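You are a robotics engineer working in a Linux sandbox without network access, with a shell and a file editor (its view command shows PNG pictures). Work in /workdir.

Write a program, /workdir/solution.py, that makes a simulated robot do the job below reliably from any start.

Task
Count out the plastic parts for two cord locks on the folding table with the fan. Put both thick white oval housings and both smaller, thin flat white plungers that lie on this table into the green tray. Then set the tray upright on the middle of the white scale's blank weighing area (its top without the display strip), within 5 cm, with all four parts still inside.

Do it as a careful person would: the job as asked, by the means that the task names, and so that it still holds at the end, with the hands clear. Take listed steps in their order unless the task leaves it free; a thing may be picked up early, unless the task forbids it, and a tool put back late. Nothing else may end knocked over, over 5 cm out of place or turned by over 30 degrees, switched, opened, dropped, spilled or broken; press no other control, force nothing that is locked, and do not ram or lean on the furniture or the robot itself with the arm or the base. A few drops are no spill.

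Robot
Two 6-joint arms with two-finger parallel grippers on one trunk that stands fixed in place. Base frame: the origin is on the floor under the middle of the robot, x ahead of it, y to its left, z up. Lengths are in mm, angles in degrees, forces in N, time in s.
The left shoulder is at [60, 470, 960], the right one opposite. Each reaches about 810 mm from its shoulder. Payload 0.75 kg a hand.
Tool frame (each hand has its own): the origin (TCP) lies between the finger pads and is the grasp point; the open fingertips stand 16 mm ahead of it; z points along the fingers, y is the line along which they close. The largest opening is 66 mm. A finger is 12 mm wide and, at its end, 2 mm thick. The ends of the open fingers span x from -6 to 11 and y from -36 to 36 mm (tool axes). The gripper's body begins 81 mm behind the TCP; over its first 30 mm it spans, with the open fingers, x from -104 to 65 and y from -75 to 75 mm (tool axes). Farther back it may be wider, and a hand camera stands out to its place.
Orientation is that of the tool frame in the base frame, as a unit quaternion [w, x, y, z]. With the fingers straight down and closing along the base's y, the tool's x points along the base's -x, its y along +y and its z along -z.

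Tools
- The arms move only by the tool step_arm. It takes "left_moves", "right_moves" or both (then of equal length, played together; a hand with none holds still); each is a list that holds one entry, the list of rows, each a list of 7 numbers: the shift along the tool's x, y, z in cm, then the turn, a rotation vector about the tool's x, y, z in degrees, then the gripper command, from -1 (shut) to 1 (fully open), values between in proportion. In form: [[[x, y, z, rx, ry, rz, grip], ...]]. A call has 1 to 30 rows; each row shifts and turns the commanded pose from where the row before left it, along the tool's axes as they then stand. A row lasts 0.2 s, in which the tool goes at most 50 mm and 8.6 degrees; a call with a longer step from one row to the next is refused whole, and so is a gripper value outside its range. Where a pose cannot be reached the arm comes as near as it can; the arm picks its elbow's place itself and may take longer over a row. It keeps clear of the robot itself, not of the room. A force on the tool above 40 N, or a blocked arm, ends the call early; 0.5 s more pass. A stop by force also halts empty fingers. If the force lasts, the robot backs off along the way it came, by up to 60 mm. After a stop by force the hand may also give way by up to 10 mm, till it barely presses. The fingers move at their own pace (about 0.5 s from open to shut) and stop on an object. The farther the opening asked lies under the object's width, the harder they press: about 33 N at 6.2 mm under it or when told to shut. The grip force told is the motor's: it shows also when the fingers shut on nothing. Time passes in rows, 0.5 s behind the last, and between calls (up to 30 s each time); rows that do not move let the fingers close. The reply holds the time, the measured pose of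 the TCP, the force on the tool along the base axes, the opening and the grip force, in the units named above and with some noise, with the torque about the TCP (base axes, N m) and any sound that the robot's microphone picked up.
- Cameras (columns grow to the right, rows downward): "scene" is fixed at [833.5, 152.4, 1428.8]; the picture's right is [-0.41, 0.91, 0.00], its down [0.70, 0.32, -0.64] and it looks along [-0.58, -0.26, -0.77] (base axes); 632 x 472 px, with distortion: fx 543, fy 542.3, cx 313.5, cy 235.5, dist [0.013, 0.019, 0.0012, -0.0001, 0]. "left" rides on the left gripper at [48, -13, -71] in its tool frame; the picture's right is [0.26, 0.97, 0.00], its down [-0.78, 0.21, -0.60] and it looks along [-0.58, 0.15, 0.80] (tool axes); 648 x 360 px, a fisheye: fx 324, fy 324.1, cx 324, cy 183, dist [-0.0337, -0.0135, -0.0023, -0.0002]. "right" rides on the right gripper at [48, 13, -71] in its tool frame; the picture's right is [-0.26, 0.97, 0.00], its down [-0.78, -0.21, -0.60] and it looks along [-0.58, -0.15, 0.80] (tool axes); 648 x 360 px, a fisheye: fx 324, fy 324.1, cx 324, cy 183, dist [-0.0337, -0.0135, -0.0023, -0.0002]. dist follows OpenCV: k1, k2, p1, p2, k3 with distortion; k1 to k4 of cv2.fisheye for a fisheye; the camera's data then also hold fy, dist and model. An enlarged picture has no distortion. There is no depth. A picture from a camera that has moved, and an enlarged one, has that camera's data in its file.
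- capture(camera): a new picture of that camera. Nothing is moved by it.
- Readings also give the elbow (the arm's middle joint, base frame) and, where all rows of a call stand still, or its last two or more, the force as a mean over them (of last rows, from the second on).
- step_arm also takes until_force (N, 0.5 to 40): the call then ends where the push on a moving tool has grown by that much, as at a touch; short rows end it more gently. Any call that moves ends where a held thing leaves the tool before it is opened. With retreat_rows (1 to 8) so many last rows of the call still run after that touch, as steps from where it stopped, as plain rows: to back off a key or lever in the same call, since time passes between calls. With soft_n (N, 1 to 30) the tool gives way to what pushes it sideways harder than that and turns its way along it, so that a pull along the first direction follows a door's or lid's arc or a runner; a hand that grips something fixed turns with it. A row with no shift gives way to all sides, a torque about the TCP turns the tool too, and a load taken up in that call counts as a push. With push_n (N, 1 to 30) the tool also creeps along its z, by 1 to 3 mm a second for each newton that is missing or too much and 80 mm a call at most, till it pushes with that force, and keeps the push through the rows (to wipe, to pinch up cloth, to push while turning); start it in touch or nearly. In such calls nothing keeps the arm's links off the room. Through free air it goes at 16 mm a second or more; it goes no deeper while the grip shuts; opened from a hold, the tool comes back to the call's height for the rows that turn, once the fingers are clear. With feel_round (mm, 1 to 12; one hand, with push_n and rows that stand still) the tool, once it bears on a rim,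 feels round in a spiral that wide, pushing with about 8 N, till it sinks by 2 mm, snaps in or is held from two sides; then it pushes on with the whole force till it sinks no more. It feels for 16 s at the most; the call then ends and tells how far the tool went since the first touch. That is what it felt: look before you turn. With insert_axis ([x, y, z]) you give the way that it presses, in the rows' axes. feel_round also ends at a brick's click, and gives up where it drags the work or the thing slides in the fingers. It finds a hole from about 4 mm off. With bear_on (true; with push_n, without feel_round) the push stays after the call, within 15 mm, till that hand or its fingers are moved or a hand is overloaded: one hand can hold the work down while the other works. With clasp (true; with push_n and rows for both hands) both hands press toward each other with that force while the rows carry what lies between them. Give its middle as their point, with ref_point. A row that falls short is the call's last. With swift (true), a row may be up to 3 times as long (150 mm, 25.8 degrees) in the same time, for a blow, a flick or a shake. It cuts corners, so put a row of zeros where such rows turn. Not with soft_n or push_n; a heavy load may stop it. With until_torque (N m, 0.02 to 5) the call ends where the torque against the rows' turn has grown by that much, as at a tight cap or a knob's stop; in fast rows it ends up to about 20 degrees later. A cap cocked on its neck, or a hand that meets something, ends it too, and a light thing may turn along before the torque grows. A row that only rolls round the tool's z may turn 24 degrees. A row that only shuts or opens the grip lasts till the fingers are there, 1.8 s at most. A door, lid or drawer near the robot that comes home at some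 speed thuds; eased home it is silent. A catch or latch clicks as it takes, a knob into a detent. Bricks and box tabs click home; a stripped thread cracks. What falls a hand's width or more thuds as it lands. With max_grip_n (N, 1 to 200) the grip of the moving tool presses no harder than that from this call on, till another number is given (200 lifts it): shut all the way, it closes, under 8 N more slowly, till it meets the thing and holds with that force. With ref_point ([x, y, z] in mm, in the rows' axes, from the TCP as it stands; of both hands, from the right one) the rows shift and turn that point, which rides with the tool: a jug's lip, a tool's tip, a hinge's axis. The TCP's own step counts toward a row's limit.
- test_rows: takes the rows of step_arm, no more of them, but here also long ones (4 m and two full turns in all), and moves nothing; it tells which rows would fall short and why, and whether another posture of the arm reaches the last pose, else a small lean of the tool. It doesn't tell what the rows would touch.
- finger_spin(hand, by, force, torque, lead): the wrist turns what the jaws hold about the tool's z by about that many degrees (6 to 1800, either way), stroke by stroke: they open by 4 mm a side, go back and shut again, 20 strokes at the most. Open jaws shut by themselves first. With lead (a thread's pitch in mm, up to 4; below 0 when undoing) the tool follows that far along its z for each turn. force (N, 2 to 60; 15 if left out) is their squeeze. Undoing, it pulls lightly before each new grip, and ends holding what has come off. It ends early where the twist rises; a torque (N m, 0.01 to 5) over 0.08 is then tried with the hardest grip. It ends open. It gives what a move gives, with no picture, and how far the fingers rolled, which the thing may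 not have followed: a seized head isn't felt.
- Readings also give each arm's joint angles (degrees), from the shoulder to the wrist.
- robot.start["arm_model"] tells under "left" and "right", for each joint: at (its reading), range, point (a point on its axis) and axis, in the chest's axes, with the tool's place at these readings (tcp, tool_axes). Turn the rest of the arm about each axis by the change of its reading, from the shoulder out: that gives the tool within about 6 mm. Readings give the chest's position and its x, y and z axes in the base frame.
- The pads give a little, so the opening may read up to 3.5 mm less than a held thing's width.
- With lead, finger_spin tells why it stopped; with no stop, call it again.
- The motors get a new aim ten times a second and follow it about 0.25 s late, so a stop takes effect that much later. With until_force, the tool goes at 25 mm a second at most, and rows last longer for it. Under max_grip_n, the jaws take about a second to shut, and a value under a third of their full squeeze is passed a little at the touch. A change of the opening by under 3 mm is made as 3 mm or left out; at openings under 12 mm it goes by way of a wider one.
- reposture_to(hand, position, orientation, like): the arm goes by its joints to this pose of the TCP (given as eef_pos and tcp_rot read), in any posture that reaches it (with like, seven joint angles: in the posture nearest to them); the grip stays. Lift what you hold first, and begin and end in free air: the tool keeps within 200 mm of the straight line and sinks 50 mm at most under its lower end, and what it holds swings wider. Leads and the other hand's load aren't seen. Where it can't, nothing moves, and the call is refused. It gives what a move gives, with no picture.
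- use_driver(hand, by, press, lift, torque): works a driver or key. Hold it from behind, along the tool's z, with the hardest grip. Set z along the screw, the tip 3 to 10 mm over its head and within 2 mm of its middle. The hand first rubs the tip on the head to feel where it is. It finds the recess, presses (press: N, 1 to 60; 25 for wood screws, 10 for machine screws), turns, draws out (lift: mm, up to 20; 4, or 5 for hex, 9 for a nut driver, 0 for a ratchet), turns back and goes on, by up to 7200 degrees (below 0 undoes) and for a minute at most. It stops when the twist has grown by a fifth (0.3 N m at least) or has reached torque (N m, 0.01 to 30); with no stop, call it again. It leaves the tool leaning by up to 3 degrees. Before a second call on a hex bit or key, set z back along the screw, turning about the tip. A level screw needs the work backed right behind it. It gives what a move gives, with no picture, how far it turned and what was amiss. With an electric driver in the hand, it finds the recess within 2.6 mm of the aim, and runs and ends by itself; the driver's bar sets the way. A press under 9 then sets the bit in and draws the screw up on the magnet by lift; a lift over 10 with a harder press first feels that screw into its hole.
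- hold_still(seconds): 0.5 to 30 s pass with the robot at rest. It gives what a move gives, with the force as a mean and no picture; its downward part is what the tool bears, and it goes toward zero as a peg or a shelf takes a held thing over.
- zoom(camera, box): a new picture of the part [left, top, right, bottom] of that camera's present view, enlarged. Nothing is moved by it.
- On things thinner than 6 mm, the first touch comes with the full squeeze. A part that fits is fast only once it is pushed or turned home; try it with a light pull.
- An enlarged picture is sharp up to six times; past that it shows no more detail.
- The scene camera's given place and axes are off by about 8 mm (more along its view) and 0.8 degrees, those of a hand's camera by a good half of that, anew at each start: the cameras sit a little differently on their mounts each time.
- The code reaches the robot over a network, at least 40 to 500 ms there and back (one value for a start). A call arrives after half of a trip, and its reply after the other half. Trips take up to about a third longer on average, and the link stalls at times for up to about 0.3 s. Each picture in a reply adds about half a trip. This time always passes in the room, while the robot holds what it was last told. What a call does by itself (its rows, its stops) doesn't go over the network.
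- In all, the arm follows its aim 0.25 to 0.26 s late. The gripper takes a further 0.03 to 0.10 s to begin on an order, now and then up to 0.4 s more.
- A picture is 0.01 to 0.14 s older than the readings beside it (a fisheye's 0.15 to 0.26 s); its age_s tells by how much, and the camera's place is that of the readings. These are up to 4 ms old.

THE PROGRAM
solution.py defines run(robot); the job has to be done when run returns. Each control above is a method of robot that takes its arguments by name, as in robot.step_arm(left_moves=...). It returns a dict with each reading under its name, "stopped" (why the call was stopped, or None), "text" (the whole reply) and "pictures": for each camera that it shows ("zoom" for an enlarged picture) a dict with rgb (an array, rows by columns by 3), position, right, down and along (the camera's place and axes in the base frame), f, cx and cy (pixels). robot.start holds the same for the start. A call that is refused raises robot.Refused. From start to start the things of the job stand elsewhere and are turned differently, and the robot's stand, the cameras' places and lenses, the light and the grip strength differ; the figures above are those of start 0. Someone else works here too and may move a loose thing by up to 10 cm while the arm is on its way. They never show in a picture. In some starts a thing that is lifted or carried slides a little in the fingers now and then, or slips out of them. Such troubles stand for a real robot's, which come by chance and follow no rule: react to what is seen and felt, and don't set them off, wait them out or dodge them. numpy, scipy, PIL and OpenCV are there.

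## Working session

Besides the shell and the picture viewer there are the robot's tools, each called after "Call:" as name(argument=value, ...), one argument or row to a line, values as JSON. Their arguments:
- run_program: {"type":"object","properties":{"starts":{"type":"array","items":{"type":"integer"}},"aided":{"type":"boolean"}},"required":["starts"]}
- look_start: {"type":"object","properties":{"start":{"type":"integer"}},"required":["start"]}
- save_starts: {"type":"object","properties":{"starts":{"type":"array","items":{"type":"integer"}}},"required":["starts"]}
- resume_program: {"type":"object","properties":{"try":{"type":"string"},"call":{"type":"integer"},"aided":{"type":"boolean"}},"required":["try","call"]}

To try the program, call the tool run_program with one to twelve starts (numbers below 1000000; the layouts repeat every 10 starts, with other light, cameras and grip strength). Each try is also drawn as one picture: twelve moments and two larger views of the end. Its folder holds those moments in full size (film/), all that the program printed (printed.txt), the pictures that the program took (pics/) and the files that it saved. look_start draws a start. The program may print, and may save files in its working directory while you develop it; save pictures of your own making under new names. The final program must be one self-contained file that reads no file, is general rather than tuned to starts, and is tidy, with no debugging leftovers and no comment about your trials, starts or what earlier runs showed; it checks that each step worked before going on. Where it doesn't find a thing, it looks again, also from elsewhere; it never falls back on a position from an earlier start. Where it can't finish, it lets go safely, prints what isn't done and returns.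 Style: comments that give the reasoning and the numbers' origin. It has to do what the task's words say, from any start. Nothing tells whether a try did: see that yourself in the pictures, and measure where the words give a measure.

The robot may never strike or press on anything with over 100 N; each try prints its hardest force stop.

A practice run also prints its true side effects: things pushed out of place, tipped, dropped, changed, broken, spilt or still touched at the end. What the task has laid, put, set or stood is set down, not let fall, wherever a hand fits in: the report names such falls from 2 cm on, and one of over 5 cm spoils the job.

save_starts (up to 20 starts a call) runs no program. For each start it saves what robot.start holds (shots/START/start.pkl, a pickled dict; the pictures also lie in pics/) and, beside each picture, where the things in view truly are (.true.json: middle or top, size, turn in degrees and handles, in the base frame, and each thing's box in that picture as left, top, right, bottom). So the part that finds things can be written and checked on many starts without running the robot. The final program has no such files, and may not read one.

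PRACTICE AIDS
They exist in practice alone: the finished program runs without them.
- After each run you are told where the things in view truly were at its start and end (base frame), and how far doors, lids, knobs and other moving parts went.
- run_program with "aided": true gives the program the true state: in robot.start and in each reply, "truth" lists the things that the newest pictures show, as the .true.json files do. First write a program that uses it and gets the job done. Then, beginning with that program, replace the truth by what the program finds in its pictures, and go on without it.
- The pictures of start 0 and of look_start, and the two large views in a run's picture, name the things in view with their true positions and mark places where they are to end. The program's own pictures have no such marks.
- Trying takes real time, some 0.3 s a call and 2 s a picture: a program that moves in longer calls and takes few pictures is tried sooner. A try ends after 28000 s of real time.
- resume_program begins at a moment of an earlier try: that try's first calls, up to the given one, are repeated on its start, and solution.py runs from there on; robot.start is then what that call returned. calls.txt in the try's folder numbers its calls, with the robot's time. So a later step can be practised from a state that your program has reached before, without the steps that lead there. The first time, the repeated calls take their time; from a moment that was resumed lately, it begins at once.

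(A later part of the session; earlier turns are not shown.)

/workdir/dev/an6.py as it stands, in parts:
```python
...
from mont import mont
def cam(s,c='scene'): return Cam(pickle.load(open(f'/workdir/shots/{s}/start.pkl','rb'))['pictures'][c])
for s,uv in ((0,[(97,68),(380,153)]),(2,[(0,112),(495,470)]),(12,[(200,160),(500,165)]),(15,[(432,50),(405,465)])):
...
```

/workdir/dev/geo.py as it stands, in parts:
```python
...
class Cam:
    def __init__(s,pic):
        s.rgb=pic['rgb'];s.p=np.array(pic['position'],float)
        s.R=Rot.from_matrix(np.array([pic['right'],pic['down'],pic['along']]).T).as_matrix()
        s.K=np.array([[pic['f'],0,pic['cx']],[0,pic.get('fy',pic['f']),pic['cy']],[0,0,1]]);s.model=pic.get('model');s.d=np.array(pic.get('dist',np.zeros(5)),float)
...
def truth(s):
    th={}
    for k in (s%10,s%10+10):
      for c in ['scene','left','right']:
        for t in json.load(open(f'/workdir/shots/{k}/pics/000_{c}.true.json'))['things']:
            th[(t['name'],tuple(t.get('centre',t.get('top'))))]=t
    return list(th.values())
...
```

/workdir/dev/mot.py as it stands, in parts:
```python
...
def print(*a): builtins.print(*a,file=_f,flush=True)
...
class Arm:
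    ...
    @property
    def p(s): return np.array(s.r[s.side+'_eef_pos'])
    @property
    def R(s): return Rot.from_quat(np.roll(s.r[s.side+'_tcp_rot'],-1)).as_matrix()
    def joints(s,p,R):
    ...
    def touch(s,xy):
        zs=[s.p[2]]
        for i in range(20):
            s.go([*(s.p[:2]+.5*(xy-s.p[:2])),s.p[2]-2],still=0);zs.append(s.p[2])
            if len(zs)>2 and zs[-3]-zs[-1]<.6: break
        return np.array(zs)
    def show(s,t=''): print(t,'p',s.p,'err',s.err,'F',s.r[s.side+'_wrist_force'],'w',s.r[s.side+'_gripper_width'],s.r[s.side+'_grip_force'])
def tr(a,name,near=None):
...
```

View /tmp/m.png

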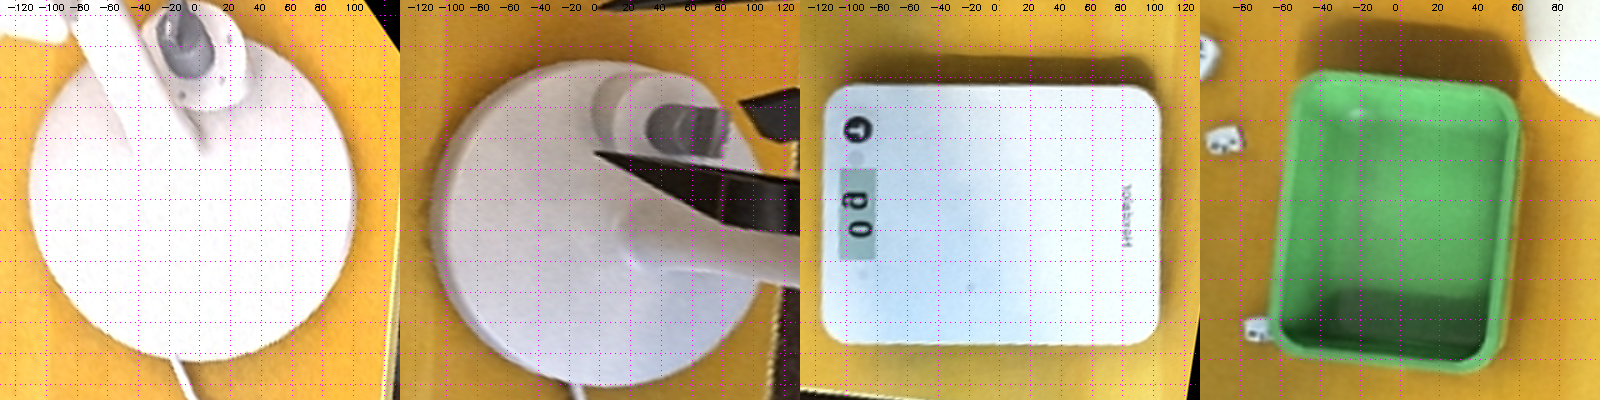

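```bash
cd /workdir/dev; cat > p1_things.py <<'E'
"""Put two cord-lock housings and two plungers into the green tray, then set the tray on the scale.

The job runs in rounds. Each round looks into the tray and does the next thing that is missing, so a
part that slipped or a thing that someone moved is met as it is seen. The scene camera only tells
roughly where things are. All aiming is done with the working hand's camera and from close by, where
the few degrees of error in the arm's readings come to a millimetre or two. Heights are felt.

Lengths are in mm and angles in degrees, in the base frame unless a comment says "tool".
"""
import itertools
from dataclasses import dataclass, replace
from functools import cached_property

import cv2
import numpy as np
from scipy import ndimage
from scipy.spatial.transform import Rotation

X, Y, Z = np.eye(3)


class Setback(Exception):
    """A step did not work; the next round looks afresh."""


# ------------------------------------------------------------------------------------ the things

@dataclass(frozen=True)
class Shape:
    """A rounded rectangle with a height. Its length lies along the thing's own x."""
    name: str
    length: float
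    width: float
    corner: float
    height: float


# The things' own measures. The table's height is only a first guess: every grasp feels for it.
TABLE_Z = 700.0
HOUSING = Shape("housing", 24, 16, 7, 8)
PLUNGER = Shape("plunger", 17.5, 12, 2, 3.5)
TRAY = Shape("tray", 140, 110, 17, 35)
SCALE = Shape("scale", 220, 170, 20, 18)      # its x points away from the display strip
FAN = Shape("fan", 212, 212, 106, 10)         # the edge of its round foot
POST = Shape("beaker", 60, 60, 30, 110)       # a piece of a standing thing such as the beaker
WANTED = {HOUSING: 2, PLUNGER: 2}
HOLE_PITCH, HOLE_RADIUS = 10.0, 2.3           # the two cord holes of either part
PLUNGER_HOLES_OFF_AXIS = 2.2
TRAY_FLOOR = 3.0                              # above its underside
TRAY_FLANGE = 6.0                             # the rim stands out this far beyond the wall
BLANK_MIDDLE = (18.0, 0.0)                    # the display strip takes 36 mm of the scale's length
TARE_BUTTON = (-86.0, -55.0)
FAN_HEAD_HEIGHT, FAN_HEAD_RADIUS = 265, 142   # a ball round guard and motor, whichever way they face

# The part of the table's plane that is searched: all that the arms reach, and the fan behind it.
FIELD_MIDDLE, FIELD_HALF = np.array([530.0, -50.0]), np.array([370.0, 550.0])


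def turn(axis, angle):
    return Rotation.from_rotvec(np.asarray(axis) * angle, degrees=True).as_matrix()


def wrap(angle, period=360.0):
    return (angle + period / 2) % period - period / 2


def norm(vectors):
    return np.linalg.norm(vectors, axis=-1)


def bearing(vector):
    return np.degrees(np.arctan2(vector[1], vector[0]))


def ramp(value, zero, one):
    """0 at `zero`, 1 at `one`, linear in between and level beyond."""
    return np.clip((value - zero) / (one - zero), 0, 1)


@dataclass(eq=False)
class Thing:
    shape: Shape
    xy: np.ndarray
    yaw: float = 0.0
    base: float = TABLE_Z
    score: float = 0.0

    @property
    def top(self):
        return self.base + self.shape.height

    @property
    def axes(self):
        c, s = np.cos(np.radians(self.yaw)), np.sin(np.radians(self.yaw))
        return np.array([[c, -s], [s, c]])

    def at(self, own_xy):
        return self.xy + np.asarray(own_xy) @ self.axes.T

    def beside(self, points):
        """Distance of points from the outline, seen from above; negative inside."""
        shape = self.shape
        q = np.abs((points[..., :2] - self.xy) @ self.axes)
        q -= [shape.length / 2 - shape.corner, shape.width / 2 - shape.corner]
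        return norm(np.maximum(q, 0)) + np.minimum(q.max(-1), 0) - shape.corner

    def gap(self, points):
        """Least distance of points from the thing, taken as solid."""
        return np.maximum(self.beside(points), points[:, 2] - self.top).min()


E
cat > p2_vision.py <<'E'
# ---------------------------------------------------------------------------------------- seeing

def grid(middle, half, step):
    """Points round `middle`, indexed [row along y, column along x]."""
    nx, ny = np.ceil(np.broadcast_to(half, 2) / step).astype(int)
    return middle + step * np.stack(np.meshgrid(np.arange(-nx, nx + 1), np.arange(-ny, ny + 1)), -1)


def disc(radius):
    return cv2.getStructuringElement(cv2.MORPH_ELLIPSE, (2 * radius + 1, 2 * radius + 1))


def correlate(layer, kernel):
    return cv2.filter2D(layer, -1, kernel.astype(np.float32), borderType=cv2.BORDER_CONSTANT)


class View:
    """One picture with its camera. `shift` corrects the camera's stated place."""

    def __init__(self, picture, shift=0.0):
        self.rgb = cv2.GaussianBlur(np.asarray(picture["rgb"], np.float32), (0, 0), 0.8)
        self.position = np.asarray(picture["position"], float) + shift
        self.axes = np.array([picture["right"], picture["down"], picture["along"]], float).T
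        self.focal = np.array([picture["f"], picture.get("fy", picture["f"])])
        self.centre = np.array([picture["cx"], picture["cy"]])
        self.fisheye = picture.get("model") == "fisheye"
        self.dist = picture.get("dist", np.zeros(5))

    def project(self, points):
        """Pixels of points, by OpenCV's lens models; far outside for what lies over 75 degrees off axis."""
        x, y, z = np.moveaxis((points - self.position) @ self.axes, -1, 0)
        r = np.hypot(x, y) + 1e-9
        angle = np.minimum(np.arctan2(r, z), 1.31)
        if self.fisheye:
            gain = angle * np.polyval([*self.dist[::-1], 1], angle ** 2) / r
            u, v = x * gain, y * gain
        else:
            k1, k2, p1, p2, k3 = self.dist
            x, y = x * np.tan(angle) / r, y * np.tan(angle) / r
            r2 = x * x + y * y
            gain = np.polyval([k3, k2, k1, 1], r2)
            u = x * gain + 2 * p1 * x * y + p2 * (r2 + 2 * x * x)
            v = y * gain + 2 * p2 * x * y + p1 * (r2 + 2 * y * y)
        return np.where((angle < 1.31)[..., None], np.stack([u, v], -1) * self.focal + self.centre, -1e4)

    def from_above(self, layer, xy, z):
        """A layer of the picture laid out on the grid `xy` in the plane at height z; 0 where unseen."""
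        pixels = self.project(np.dstack([xy, np.full(xy.shape[:2], z)])).astype(np.float32)
        return cv2.remap(layer.astype(np.float32), pixels, None, cv2.INTER_LINEAR)

    def box_round(self, point, radius):
        """The zoom box that holds a level circle round the point; None if that is out of view."""
        angles = np.radians(np.arange(0, 360, 30))
        pixels = self.project(point + radius * np.c_[np.cos(angles), np.sin(angles), 0 * angles])
        size = self.rgb.shape[1::-1]
        low, high = np.clip(pixels.min(0), 0, size), np.clip(pixels.max(0), 0, size)
        return [int(v) for v in (*low, *high)] if (high - low).min() >= 16 else None

    # Colours are judged by ratios, and brightness against the picture's own, as exposure and cast vary.

    @cached_property
    def value(self):
        return self.rgb.max(2) + 1

    @cached_property
    def brightness(self):
        return self.value / np.percentile(self.value, 90)

    @cached_property
    def paleness(self):
        """The weakest channel: high for white alone, low for yellow, green and the black robot."""
        return self.rgb.min(2)

    @cached_property
    def yellowness(self):
        """About 0.5 on the table, 0.2 where it is overexposed, and near 0 on white."""
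        return (self.rgb[..., :2].min(2) - self.rgb[..., 2]) / self.value

    @cached_property
    def green(self):
        r, g, b = np.moveaxis(self.rgb, 2, 0) / self.value
        return ramp(g - r, 0.06, 0.16) * ramp(g - b, 0.0, 0.06) * ramp(self.brightness, 0.12, 0.22)

    @cached_property
    def table(self):
        r, g, _ = np.moveaxis(self.rgb, 2, 0) / self.value
        return ramp(self.yellowness, 0.12, 0.2) * ramp(g - r, 0.1, 0.02) * ramp(self.brightness, 0.3, 0.45)

    @cached_property
    def white(self):
        return (ramp(self.yellowness, 0.18, 0.1) * ramp(self.paleness / self.value, 0.58, 0.7)
                * ramp(self.brightness, 0.5, 0.68) * (1 - self.green))


def find_outline(view, shape, base=TABLE_Z, middle=FIELD_MIDDLE, half=FIELD_HALF):
    """Best place for the tray, the scale or the fan's foot within `half` of `middle`.

    The score is about the share of the outline that shows the thing's colour inside and not outside.
    What the black robot hides counts neither way, so a partly hidden thing is still placed rightly.
    """
    own, other = (view.green, view.table + view.white) if shape is TRAY else (view.white, view.table)
    reach = np.hypot(shape.length, shape.width) / 2 + 15
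    best = Thing(shape, np.asarray(middle, float), 0.0, base)
    # A few degrees of camera error stretch a picture by some per cent, hence the bands' widths.
    fine_band = shape.length / 30
    for step, band, span, yaws in ((5, 14, half, np.arange(-90, 90, 7.5)),
                                   (1.5, fine_band, 15, np.arange(-7.5, 8, 1.5))):
        xy = grid(best.xy, span + reach, step)
        inner, outer = (view.from_above(layer, xy, best.top) for layer in (own, other))
        allowed = (np.abs(xy - best.xy) <= span).all(-1)
        tried = []
        for yaw in best.yaw + yaws if shape.length != shape.width else [0.0]:
            d = Thing(shape, np.zeros(2), yaw).beside(grid(0, reach, step))
            edge = -np.sign(d) * ramp(np.abs(d), 0, step) * ramp(np.abs(d), 1.5 * band, 0.5 * band)
            inside, outside, body = (k / k.sum() for k in (edge.clip(0), (-edge).clip(0), d < -band))
            # The last term: no table may show through the thing.
            score = (correlate(inner, 0.5 * inside - outside) + correlate(outer, 0.5 * outside - inside)
                     - correlate(outer, body))
            i = np.unravel_index(np.argmax(np.where(allowed, score, -9)), score.shape)
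            seen = correlate(inner, inside)[i]
            tried.append(Thing(shape, xy[i], yaw, base, float(min(score[i], seen))))
        best = max(tried, key=lambda thing: thing.score)
    return best


def face_scale(view, scale):
    """The scale with its x pointing away from the display, or None if the dark tare button isn't seen."""
    xy = grid(scale.xy, 140, 1.5)
    pale = view.from_above(view.paleness, xy, scale.top)
    # Closing fills what is dark, under 30 mm across and enclosed by white; the button is 19 mm across.
    closed = cv2.morphologyEx(pale, cv2.MORPH_CLOSE, disc(10))
    spots = correlate((closed - pale) / (pale.max() + 1), disc(5) / disc(5).sum())
    ways = [scale, replace(scale, yaw=scale.yaw + 180)]
    darkness = [spots[norm(xy - way.at(TARE_BUTTON)) < 12].max() for way in ways]
    return ways[int(np.argmax(darkness))] if max(darkness) > max(0.15, 2 * min(darkness)) else None


def find_posts(view, known):
    """Where white things stand up from the table: places that look white at their foot and 90 mm up."""
    xy = grid(FIELD_MIDDLE, FIELD_HALF, 4)
    whitish = (view.paleness > 0.55 * view.value) & (view.brightness > 0.45) & (view.yellowness < 0.22)
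    whitish = ndimage.binary_fill_holes(whitish & (view.green < 0.5))
    standing = np.all([view.from_above(whitish, xy, TABLE_Z + h) > 0.5 for h in (12, 38, 64, 90)], 0)
    standing = cv2.erode(standing.astype(np.uint8), disc(3)) > 0
    standing &= correlate(view.from_above(view.table, xy, TABLE_Z), disc(18) / disc(18).sum()) > 0.25
    for thing in known:
        standing &= thing.beside(xy) > 45
    return [Thing(POST, place) for place in 15.0 * np.unique(np.round(xy[standing] / 15), axis=0)]


def find_specks(view):
    """Pale spots of about a part's size with table round them, likeliest first."""
    xy = grid(FIELD_MIDDLE, FIELD_HALF, 2)
    pale, table, bright = (view.from_above(layer, xy, TABLE_Z + 4)
                           for layer in (view.paleness, view.table, view.brightness))
    # The top hat keeps what is under 40 mm across, so a part stands out even against the scale's edge.
    raised = cv2.morphologyEx(pale, cv2.MORPH_TOPHAT, disc(10))
    mask = (raised > np.maximum(30, 0.45 * cv2.dilate(raised, disc(6)))) & (bright > 0.4)
    labels, _ = ndimage.label(cv2.morphologyEx(mask.astype(np.uint8), cv2.MORPH_CLOSE, disc(1)))
    specks = []
    for number, cut in enumerate(ndimage.find_objects(labels), 1):
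        extent = 2 * max(c.stop - c.start for c in cut)
        cut = tuple(slice(max(c.start - 7, 0), c.stop + 7) for c in cut)
        blob = (labels[cut] == number).astype(np.uint8)
        area = 4 * blob.sum()
        # From half a plunger up to three parts that touch.
        if 70 <= area <= 1500 and extent <= 80:
            on_table = table[cut][cv2.dilate(blob, disc(6)) > cv2.dilate(blob, disc(2))].mean()
            if on_table > 0.35:
                likeness = on_table * min(area, 250) * raised[cut][blob > 0].mean()
                specks.append((likeness, xy[cut][blob > 0].mean(0)))
    return [place for _, place in sorted(specks, key=lambda speck: -speck[0])]


def part_template(shape, yaw, slope, step):
    """A part's paleness, drawn in the plane of its top, and the mask of what is to be compared.

    What lies lower seems shifted toward the camera, by `slope` for each mm.
    """
    part, xy = Thing(shape, np.zeros(2), yaw), grid(0, 20, step)
    # Depth under the top and inset of the outline there: the housing's edges are rounded.
    sections = ((0, 2.2), (1.2, 0.7), (4, 0), (6.8, 0.7)) if shape is HOUSING else ((0, 0), (0, 0), (3.2, 0))
    outlines = [part.beside(xy - depth * slope) + inset for depth, inset in sections]
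    whole, lit = np.min(outlines, 0), np.min(outlines[:2], 0)
    picture = 0.5 * ramp(whole, 0.5, -0.5) + 0.5 * ramp(lit, 0.5, -0.5)
    for side in (-0.5, 0.5):
        hole = part.at([side * HOLE_PITCH, PLUNGER_HOLES_OFF_AXIS * (shape is PLUNGER)])
        picture -= 0.7 * ramp(norm(xy - hole) - HOLE_RADIUS, 0.5, -0.5)
    return picture, (whole < 2.0).astype(float)


def find_parts(view, middle, half, base=TABLE_Z, least=0.68):
    """The parts within `half` of `middle`, best first, by normalised correlation with their pictures."""
    step = 0.5
    slope = (view.position[:2] - middle) / (view.position[2] - base)

    def match(shape, xy, yaws):
        pale = view.from_above(view.paleness, xy, base + shape.height) - 100
        scores = []
        for yaw in yaws:
            picture, mask = part_template(shape, yaw, slope, step)
            mask /= mask.sum()
            picture -= (picture * mask).sum()
            # The added 10 grey levels of spread keep grain on an even ground from matching.
            spread = correlate(pale * pale, mask) - correlate(pale, mask) ** 2 + 10 ** 2
            scores.append(correlate(pale, picture * mask) / np.sqrt(spread * (picture ** 2 * mask).sum()))
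        return np.max(scores, 0), yaws[np.argmax(scores, 0)]

    candidates = []
    xy = grid(middle, half + 16, step)
    for shape, period in ((HOUSING, 180), (PLUNGER, 360)):
        score, yaw = match(shape, xy, np.arange(0, period, 15.0))
        peaks = (score == ndimage.maximum_filter(score, 13)) & (score > least - 0.1)
        for i in zip(*np.nonzero(peaks & (np.abs(xy - middle) <= half).all(-1))):
            near = grid(xy[i], 22, step)
            fine, fine_yaw = match(shape, near, yaw[i] + np.arange(-10, 11, 2.0))
            j = np.unravel_index(np.argmax(fine * (norm(near - xy[i]) <= 2)), fine.shape)
            candidates.append(Thing(shape, near[j], fine_yaw[j], base, float(fine[j])))
    parts = []
    for part in sorted(candidates, key=lambda thing: -thing.score):
        if part.score > least and all(other.beside(part.xy) > 4 for other in parts):
            parts.append(part)
    return parts


E
cat > p3_arm.py <<'E'
# -------------------------------------------------------------------------------------- the arms

UPPER_ARM, FOREARM, HAND = 305.9, 300.0, 199.7   # link lengths, from the arm model
OPEN = 66.0
TIP_Z, TIP_X = 16.0, (0.4, 10.5)                 # tool: the edge in which a finger ends
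TIP = np.array([5.5, 0.0, TIP_Z])                # tool: midway between those two edges
FINGERS_DOWN = np.diag([-1.0, 1.0, -1.0])
BENCH_X, BENCH_Z = 181.0, 833.0                  # front and top of the bench that the arms stand on

# By friction and weight, waist, shoulder and elbow stop short of their command by SAG + FRICTION
# when they last turned left or down, and by SAG - FRICTION otherwise (command less reading).
SAG, FRICTION = np.array([0.0, -0.27, -0.07]), np.array([0.12, 1.0, 0.4])


def attitude(heading, lean=0.0, roll=0.0):
    """Tool axes with the fingers down and the camera facing along `heading`.

    A lean points the fingers that way too and keeps both tips level; a roll tips them toward the tool's -y.
    """
    return turn(Z, heading) @ FINGERS_DOWN @ turn(X, roll) @ turn(Y, -lean)


def hand_points(opening):
    """Tool: points on the hand's surface."""
    # A finger is a wedge that widens and thickens from its tip; `h` is the way back from there.
    points = [(x, side * (opening / 2 + y), TIP_Z - h)
              for h in (0, 4, 8, 14, 20, 27, 34, 42, 52, 65, 80) for side in (-1, 1)
              for x in np.linspace(TIP_X[0] - 1 - 0.33 * h, TIP_X[1] + 1 + 0.25 * h, 3)
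              for y in (0, min(2 + 0.42 * h, 28))]
    for low, high, counts in (((-25, -80, -112), (25, 80, -70), (2, 7, 2)),       # finger rail
                              ((35, -28, -90), (66, 28, -58), (2, 3, 2)),         # camera
                              ((-112, -28, -145), (-45, 28, -78), (3, 3, 2)),     # bracket opposite it
                              ((-32, -32, -235), (32, 32, -130), (3, 3, 4))):     # wrist
        points += itertools.product(*map(np.linspace, low, high, counts))
    return np.array(points)


@dataclass(eq=False)
class Pose:
    p: np.ndarray
    R: np.ndarray

    @classmethod
    def putting(cls, tool_point, place, R):
        return cls(np.asarray(place, float) - R @ tool_point, R)

    def of(self, tool_points):
        return self.p + tool_points @ self.R.T

    def shifted(self, shift):
        return Pose(self.p + shift, self.R)

    def angle_to(self, other):
        return np.degrees(Rotation.from_matrix(self.R.T @ other.R).magnitude())


def find_mount_error(view, pose, opening):
    """Tool: how far a hand's camera sits from its stated place, and the share of edges that agree.

    The fingers are in every picture and their shape is known, so the shift is sought that lays their
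    edges on the steps from dark to light.
    """
    points, normals = [], []
    for side in (-1, 1):
        near, far = (np.array([x, side * opening / 2, TIP_Z]) for x in TIP_X[::-1])
        outer = near + [0, side * 1.7, 0]
        inside = view.project(pose.of(near + [2, side * 3, -18]))
        for a, b in ((near, far), (far, far + [-6, side * 1.3, -24]), (outer, outer + [4.8, side * 10, -24])):
            line = pose.of(np.linspace(a, b, 10)[1:-1])
            first, last = view.project(line[[0, -1]])
            normal = (last - first)[::-1] * [1, -1] / norm(last - first)
            points += list(line)
            normals += [normal * np.sign(normal @ (first - inside))] * len(line)
    points, normals = np.array(points), np.array(normals)
    shift = np.zeros(3)
    for span, step, pixels in ((24, 2, 5), (4, 0.8, 2.5), (1.2, 0.3, 1.2)):
        steps = np.arange(-span, span + step / 2, step)
        shifts = shift + np.array(list(itertools.product(steps, repeat=3)))
        uv = view.project(points - (shifts @ pose.R.T)[:, None])
        value = cv2.GaussianBlur(view.value, (0, 0), pixels / 2)
        light, dark = (cv2.remap(value, (uv + way * pixels * normals).astype(np.float32), None,
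                                 cv2.INTER_LINEAR, borderMode=cv2.BORDER_REPLICATE) for way in (1, -1))
        rise = (light - dark) / value.max()
        best = np.argmax((np.sign(rise) * np.sqrt(np.abs(rise))).mean(1))
        shift = shifts[best]
    return shift, float(np.mean(rise[best] > 0.08))


class Arm:
    def __init__(self, robot, side):
        self.robot, self.side = robot, side
        self.shoulder = np.add(robot.start["chest position"], robot.start["arm_model"][side]["point"][1])
        self.reading = robot.start
        self.opening = OPEN            # as commanded
        self.sense = np.zeros(3)       # the way waist, shoulder and elbow last turned, -1 to 1
        self.mount_error, self.mount_score = np.zeros(3), 0.0
        self.height_error = 0.0        # the fingertips' height reading less TABLE_Z when on the table

    @property
    def pose(self):
        quaternion = np.roll(self.reading[self.side + "_tcp_rot"], -1)
        return Pose(np.array(self.reading[self.side + "_eef_pos"]) - self.height_error * Z,
                    Rotation.from_quat(quaternion).as_matrix())

    @property
    def tip(self):
        return self.pose.of(TIP)

    @property
    def width(self):
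        return self.reading[self.side + "_gripper_width"]

    @property
    def holding(self):
        """Shut on nothing the fingers read 0, on the tray's wall 2 mm, on a part over 10 mm."""
        return self.opening == 0 and self.width > 0.9

    # ---- geometry

    def wrist(self, pose):
        return pose.p - HAND * pose.R[:, 2]

    def stretch(self, pose):
        return norm(self.wrist(pose) - self.shoulder)

    def posture(self, pose):
        """The angles of waist, shoulder and elbow, the elbow's place, and the axis that it bends about."""
        w = self.wrist(pose) - self.shoulder
        d = np.clip(norm(w), 50, UPPER_ARM + FOREARM - 1)
        raised = np.arctan2(w[2], norm(w[:2])) + np.arccos(
            (UPPER_ARM ** 2 + d * d - FOREARM ** 2) / (2 * UPPER_ARM * d))
        bent = np.arccos((d * d - UPPER_ARM ** 2 - FOREARM ** 2) / (2 * UPPER_ARM * FOREARM))
        ahead = np.append(w[:2] / norm(w[:2]), 0)
        elbow = self.shoulder + UPPER_ARM * (np.cos(raised) * ahead + np.sin(raised) * Z)
        return np.array([bearing(w), -np.degrees(raised), np.degrees(bent)]), elbow, np.cross(Z, ahead)

    def tilt_and_twist(self, pose):
        """The tool's tilt from straight down (a rotation vector), and its heading less the arm's."""
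        axis = np.cross(-Z, pose.R[:, 2])
        tilt = axis / (norm(axis) + 1e-9) * np.degrees(np.arcsin(min(norm(axis), 1)))
        heading = bearing(turn(tilt, -1) @ -pose.R[:, 0])
        return tilt, wrap(heading - bearing(pose.p - self.shoulder))

    def between(self, start, end, count):
        """Poses along a straight way, the last being `end`. The wrist never turns through its stop."""
        ends = [np.r_[pose.p, tilt, twist + bearing(pose.p - self.shoulder)]
                for pose in (start, end) for tilt, twist in [self.tilt_and_twist(pose)]]
        return [Pose(v[:3], turn(v[3:6], 1) @ attitude(v[6])) for v in np.linspace(*ends, count + 1)[1:]]

    def command_for(self, pose):
        """The command under which the soft joints come to rest at the pose."""
        _, elbow, axis = self.posture(pose)
        waist_lead, shoulder_lead, elbow_lead = SAG + FRICTION * self.sense
        for pivot, rotation in ((elbow, turn(axis, elbow_lead)), (self.shoulder, turn(axis, shoulder_lead)),
                                (self.shoulder, turn(Z, waist_lead))):
            pose = Pose(pivot + rotation @ (pose.p - pivot), rotation @ pose.R)
        return pose

    # ---- moving

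    def play(self, rows):
        held = self.holding
        grip = 2 * self.opening / OPEN - 1
        for i in range(0, len(rows), 30):
            moves = [[float(v) for v in (*row, grip)] for row in rows[i:i + 30]]
            self.reading = self.robot.step_arm(**{self.side + "_moves": [moves]})
            if self.reading["stopped"]:
                if "now the measured one" in self.reading["stopped"]:
                    self.sense = -SAG / FRICTION
                raise Setback(self.reading["stopped"])
        if held and not self.holding:
            raise Setback("the load slipped out of the fingers")

    def move(self, *goals, pace=22.0, settle=1):
        """Go straight from the measured pose through the goals, `pace` mm a row.

        Starting from the measured pose makes each move mend the error of the one before. A joint that
        turns back adds up to 26 mm and 3 degrees to a row, which leaves 22 mm and 5 degrees of its limits.
        The last, still row lets the arm rest before a picture, which is up to 0.26 s old.
        """
        pose, rows = self.pose, []
        command, angles = self.command_for(pose), self.posture(pose)[0]
        for goal in goals:
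            turning = 8 * pose.angle_to(self.between(pose, goal, 8)[0])
            count = int(max(norm(goal.p - pose.p) / pace, turning / 5)) + 1
            for pose in self.between(pose, goal, count):
                last, last_angles, angles = command, angles, self.posture(pose)[0]
                self.sense = np.clip(self.sense + (angles - last_angles) / 0.3, -1, 1)
                command = self.command_for(pose)
                rows.append([*(last.R.T @ (command.p - last.p) / 10),
                             *Rotation.from_matrix(last.R.T @ command.R).as_rotvec(degrees=True)])
        self.play(rows + [np.zeros(6)] * settle)

    def rise_to(self, tip_z, pace=22.0):
        if self.tip[2] < tip_z - 3:
            self.move(self.pose.shifted((tip_z - self.tip[2]) * Z), pace=pace, settle=0)

    def grip(self, opening):
        """Three rows and the 0.5 s after them cover the fingers' 0.5 s and their latest start."""
        self.opening = float(np.clip(opening, 0, OPEN))
        self.play([np.zeros(6)] * 3)

    def lower_to_touch(self, xy, lowest):
        """Lower the fingertips over `xy` in 2 mm steps until the hand no longer follows.

        The force reading is mostly friction, but the height stops dead at a touch. Friction alone may
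        hold the arm for one step, so two are asked for; they press with about 10 N, which is then eased.
        """
        heights = [self.pose.p[2]]
        while len(heights) < 3 or heights[-3] - heights[-1] > 0.6:
            if self.tip[2] < lowest:
                raise Setback("nothing was felt where the surface should be")
            sideways = np.clip(0.5 * (xy - self.tip[:2]), -1, 1)
            self.move(self.pose.shifted(np.append(sideways, -2)), settle=0)
            heights.append(self.pose.p[2])
        self.play([[*(self.pose.R.T @ Z * 0.3), 0, 0, 0]])

    # ---- looking

    def view_of(self, picture):
        return View(picture, self.pose.R @ self.mount_error - self.height_error * Z)

    def look(self):
        picture = self.robot.capture(camera=self.side)["pictures"][self.side]
        if self.mount_score < 0.95 and self.width > 60:
            error, score = find_mount_error(View(picture, -self.height_error * Z), self.pose, self.width)
            if score > max(self.mount_score, 0.6):
                self.mount_error, self.mount_score = error, score
        return self.view_of(picture)

    def zoom(self, box):
        return self.view_of(self.robot.zoom(camera=self.side, box=box)["pictures"]["zoom"])


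class SceneCamera:
    def __init__(self, robot):
        self.robot = robot

    def look(self):
        return View(self.robot.capture(camera="scene")["pictures"]["scene"])

    def zoom(self, box):
        return View(self.robot.zoom(camera="scene", box=box)["pictures"]["zoom"])


E
cat > t1.py <<'E'
import time,pickle,sys
exec(''.join(open(f'/workdir/dev/{n}.py').read() for n in('p1_things','p2_vision','p3_arm')))
from geo import truth
np.set_printoptions(precision=1,suppress=True,linewidth=200)
class Rb: pass
for s in range(20):
    d=pickle.load(open(f'/workdir/shots/{s}/start.pkl','rb'));rb=Rb();rb.start=d;T=truth(s);o=[]
    for h in('left','right'):
        a=Arm(rb,h);t=time.time();e,q=find_mount_error(View(d['pictures'][h]),a.pose,66);o+=[e,'%.2f'%q]
    v=View(d['pictures']['scene']);t0=time.time()
    for sh,n in((TRAY,'green parts tray'),(SCALE,'kitchen scale'),(FAN,'desk fan')):
        f=find_outline(v,sh);t=[t for t in T if t['name']==n][0]
        if sh is SCALE: g=face_scale(v,f);o+=['|',f.xy-t['centre'][:2],g and '%.0f'%wrap(g.yaw),'%.2f'%f.score]
        else: o+=['|',f.xy-t['centre'][:2],'%.0f'%wrap(f.yaw-t['yaw'],180)*(sh is TRAY),'%.2f'%f.score]
    P=np.array([t['centre'][:2] for t in T if 'cord' in t['name']])
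    o+=['|',[int(norm(P-x).min()) for x in find_specks(v)],'%.1fs'%(time.time()-t0)]
    print(s,*o)
E
python3 t1.py
```

```text
0 [-5.5  3.2  9. ] 1.00 [-0.5  0.8 -1. ] 0.98 | [20.5  6. ] -2 0.22 | [21.5  1.5] -2 0.75 | [16. -5.]  0.11 | [18, 13, 14, 20, 332, 263] 0.8s
1 [ 9.7 -5.6 -7.6] 0.88 [ 8.5 -0.5 -1. ] 1.00 | [-14.5 -14.5] -1 0.28 | [-18.5 -26.5] 0 0.31 | [-20.5 -16.5]  0.33 | [11, 15, 17, 50, 452, 480, 426, 437, 374, 310, 323, 19, 107] 0.8s
2 [ 4.5 -3.7  0.3] 1.00 [ 0.5  0.2 -1.9] 1.00 | [ 0.5 -1. ] -89 0.31 | [14.5 28. ] -2 0.29 | [ 5.  15.5]  0.22 | [22, 19, 21, 24, 434, 484, 504, 343, 552, 451] 0.8s
3 [ 5.2 -2.  -3.8] 0.69 [-3.2 -2.3  2.4] 1.00 | [ 7.5 -8.5] 1 0.17 | [0. 0.] 0 0.55 | [ 4.5 -2. ]  0.40 | [6, 8, 7, 414, 355, 242, 395, 279, 57, 316, 437] 0.8s
4 [-3.5 -3.2  6.3] 0.94 [4.3 1.5 2.7] 1.00 | [-0.5 -2. ] 0 0.35 | [ 0. -2.] 0 0.64 | [1. 0.]  0.40 | [3, 1, 2, 295, 1, 232, 407, 407, 296, 243, 121, 411, 102] 0.8s
5 [0.8 2.5 1.4] 0.98 [-0.8 -0.8 -2.4] 1.00 | [ -7.5 -11. ] -0 0.27 | [-10. -20.] 0 0.64 | [-14. -18.]  0.11 | [11, 9, 13, 12, 268, 156, 332, 89, 195, 281, 291, 246, 108, 335, 125] 0.8s
6 [-4.  -1.5 -1.5] 0.94 [ 3.2 -6.  -3.2] 1.00 | [ 9.5 17.5] 0 0.13 | [ 3.5 13.5] 4 0.07 | [4.5 5.5]  0.32 | [12, 12, 13, 18, 143, 256, 456, 438, 75, 481, 154] 0.8s
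7 [-0.3  4.   2.3] 1.00 [ 2.5 -0.   1.9] 1.00 | [ -5.5 -15.5] -0 0.21 | [  1.5 -15. ] 0 0.75 | [ -4.  -16.5]  0.15 | [11, 14, 12, 13, 262, 236, 107, 135, 253, 188] 0.8s
8 [ 6.  -0.8  0.4] 0.83 [-0.5  0.5  1.2] 1.00 | [16.5  5. ] 0 0.22 | [10.   1.5] 0 0.76 | [16.  0.]  0.34 | [10, 15, 15, 15, 329, 275] 0.8s
9 [ 1.7 -2.  -1.4] 1.00 [ 4.   2.3 -2.6] 1.00 | [  5.  -22.5] 2 0.19 | [ 10.  -16.5] 0 0.71 | [ 14.  -18.5]  0.38 | [20, 25, 19, 22, 307, 96, 129, 101, 228, 145] 0.8s
10 [ 2.   2.3 -2.8] 0.94 [-2.3  3.2  5.1] 1.00 | [ 0. 16.] 0 0.23 | [-2.  14.5] -2 0.44 | [-203.5  364. ]  -0.16 | [14, 13, 16, 11, 456] 0.8s
11 [-0.3  2.5 -3.7] 0.65 [-4.3  2.8 -0.8] 1.00 | [15.  19.5] -1 0.11 | [10. 15.] 0 0.66 | [16. 10.]  0.26 | [16, 15, 15, 21, 534, 529, 533, 191, 505, 244, 545, 532, 225] 0.8s
12 [ 7.7 -1.1 -8.2] 0.88 [-1.5  2.3  3.5] 1.00 | [ 1.5 13.5] 1 0.24 | [-5.   8.5] 0 0.84 | [-71.  -36.5]  0.02 | [12, 10, 11, 388, 10, 351, 281, 283, 20, 405, 27, 346, 311, 36, 345] 0.8s
13 [  3.5   0.6 -13.8] 0.62 [-4.8 -0.8  6.5] 0.92 | [-2.  2.] -0 0.35 | [0.  1.5] 0 0.62 | [-4.  0.]  0.47 | [2, 7, 10, 361, 399, 64, 119, 246] 0.9s
14 [-4.3  0.9  2. ] 0.77 [-1.1 -0.9  0.3] 1.00 | [-6.5  0. ] 0 0.20 | [0. 5.] 0 0.89 | [-4.  -1.5]  0.61 | [6, 7, 6, 6, 276, 246, 213, 97, 125, 405, 367, 265, 310, 339, 82, 366] 0.8s
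15 [ 0.9 -0.9  2.2] 0.73 [-8.  -4.8  7.7] 0.92 | [0.5 8. ] -0 0.26 | [-3.5  3.5] 0 0.82 | [-4.  13.5]  0.48 | [3, 16, 10, 7, 290, 286, 65, 144, 510] 0.8s
16 [ 2.9  2.3 -0.3] 0.92 [-1.7  8.3 -8.1] 1.00 | [ -3. -11.] 0 0.21 | [ 1.5 -8.5] 0 0.76 | [ 2.5 -8.5]  0.40 | [9, 7, 11, 347, 7, 206, 103, 219, 188, 244, 99, 58, 60] 0.9s
17 [2.  4.  2.8] 1.00 [ 4.  -1.7  0.9] 1.00 | [-1.5 20. ] 1 0.21 | [-8.5 18.5] 2 0.66 | [-0.5 16.5]  0.62 | [16, 16, 17, 15, 386, 439, 277, 206, 501, 31, 347, 413, 456] 0.8s
18 [-0.3  2.   3.1] 0.94 [-2.3 -2.8  5.4] 1.00 | [-2.5 -5. ] -2 0.21 | [  0.  -11.5] 2 0.62 | [ 64.  291.5]  0.17 | [7, 7, 9, 10, 265] 0.8s
19 [-0.8 -1.1 -5.8] 0.83 [ 5.2 -3.7  2.5] 1.00 | [  1.  -10.5] 0 0.20 | [ 0.  -3.5] 0 0.85 | [-1. -5.]  0.21 | [6, 10, 3, 6, 122, 26, 375, 75, 411, 220, 200] 0.8s
```

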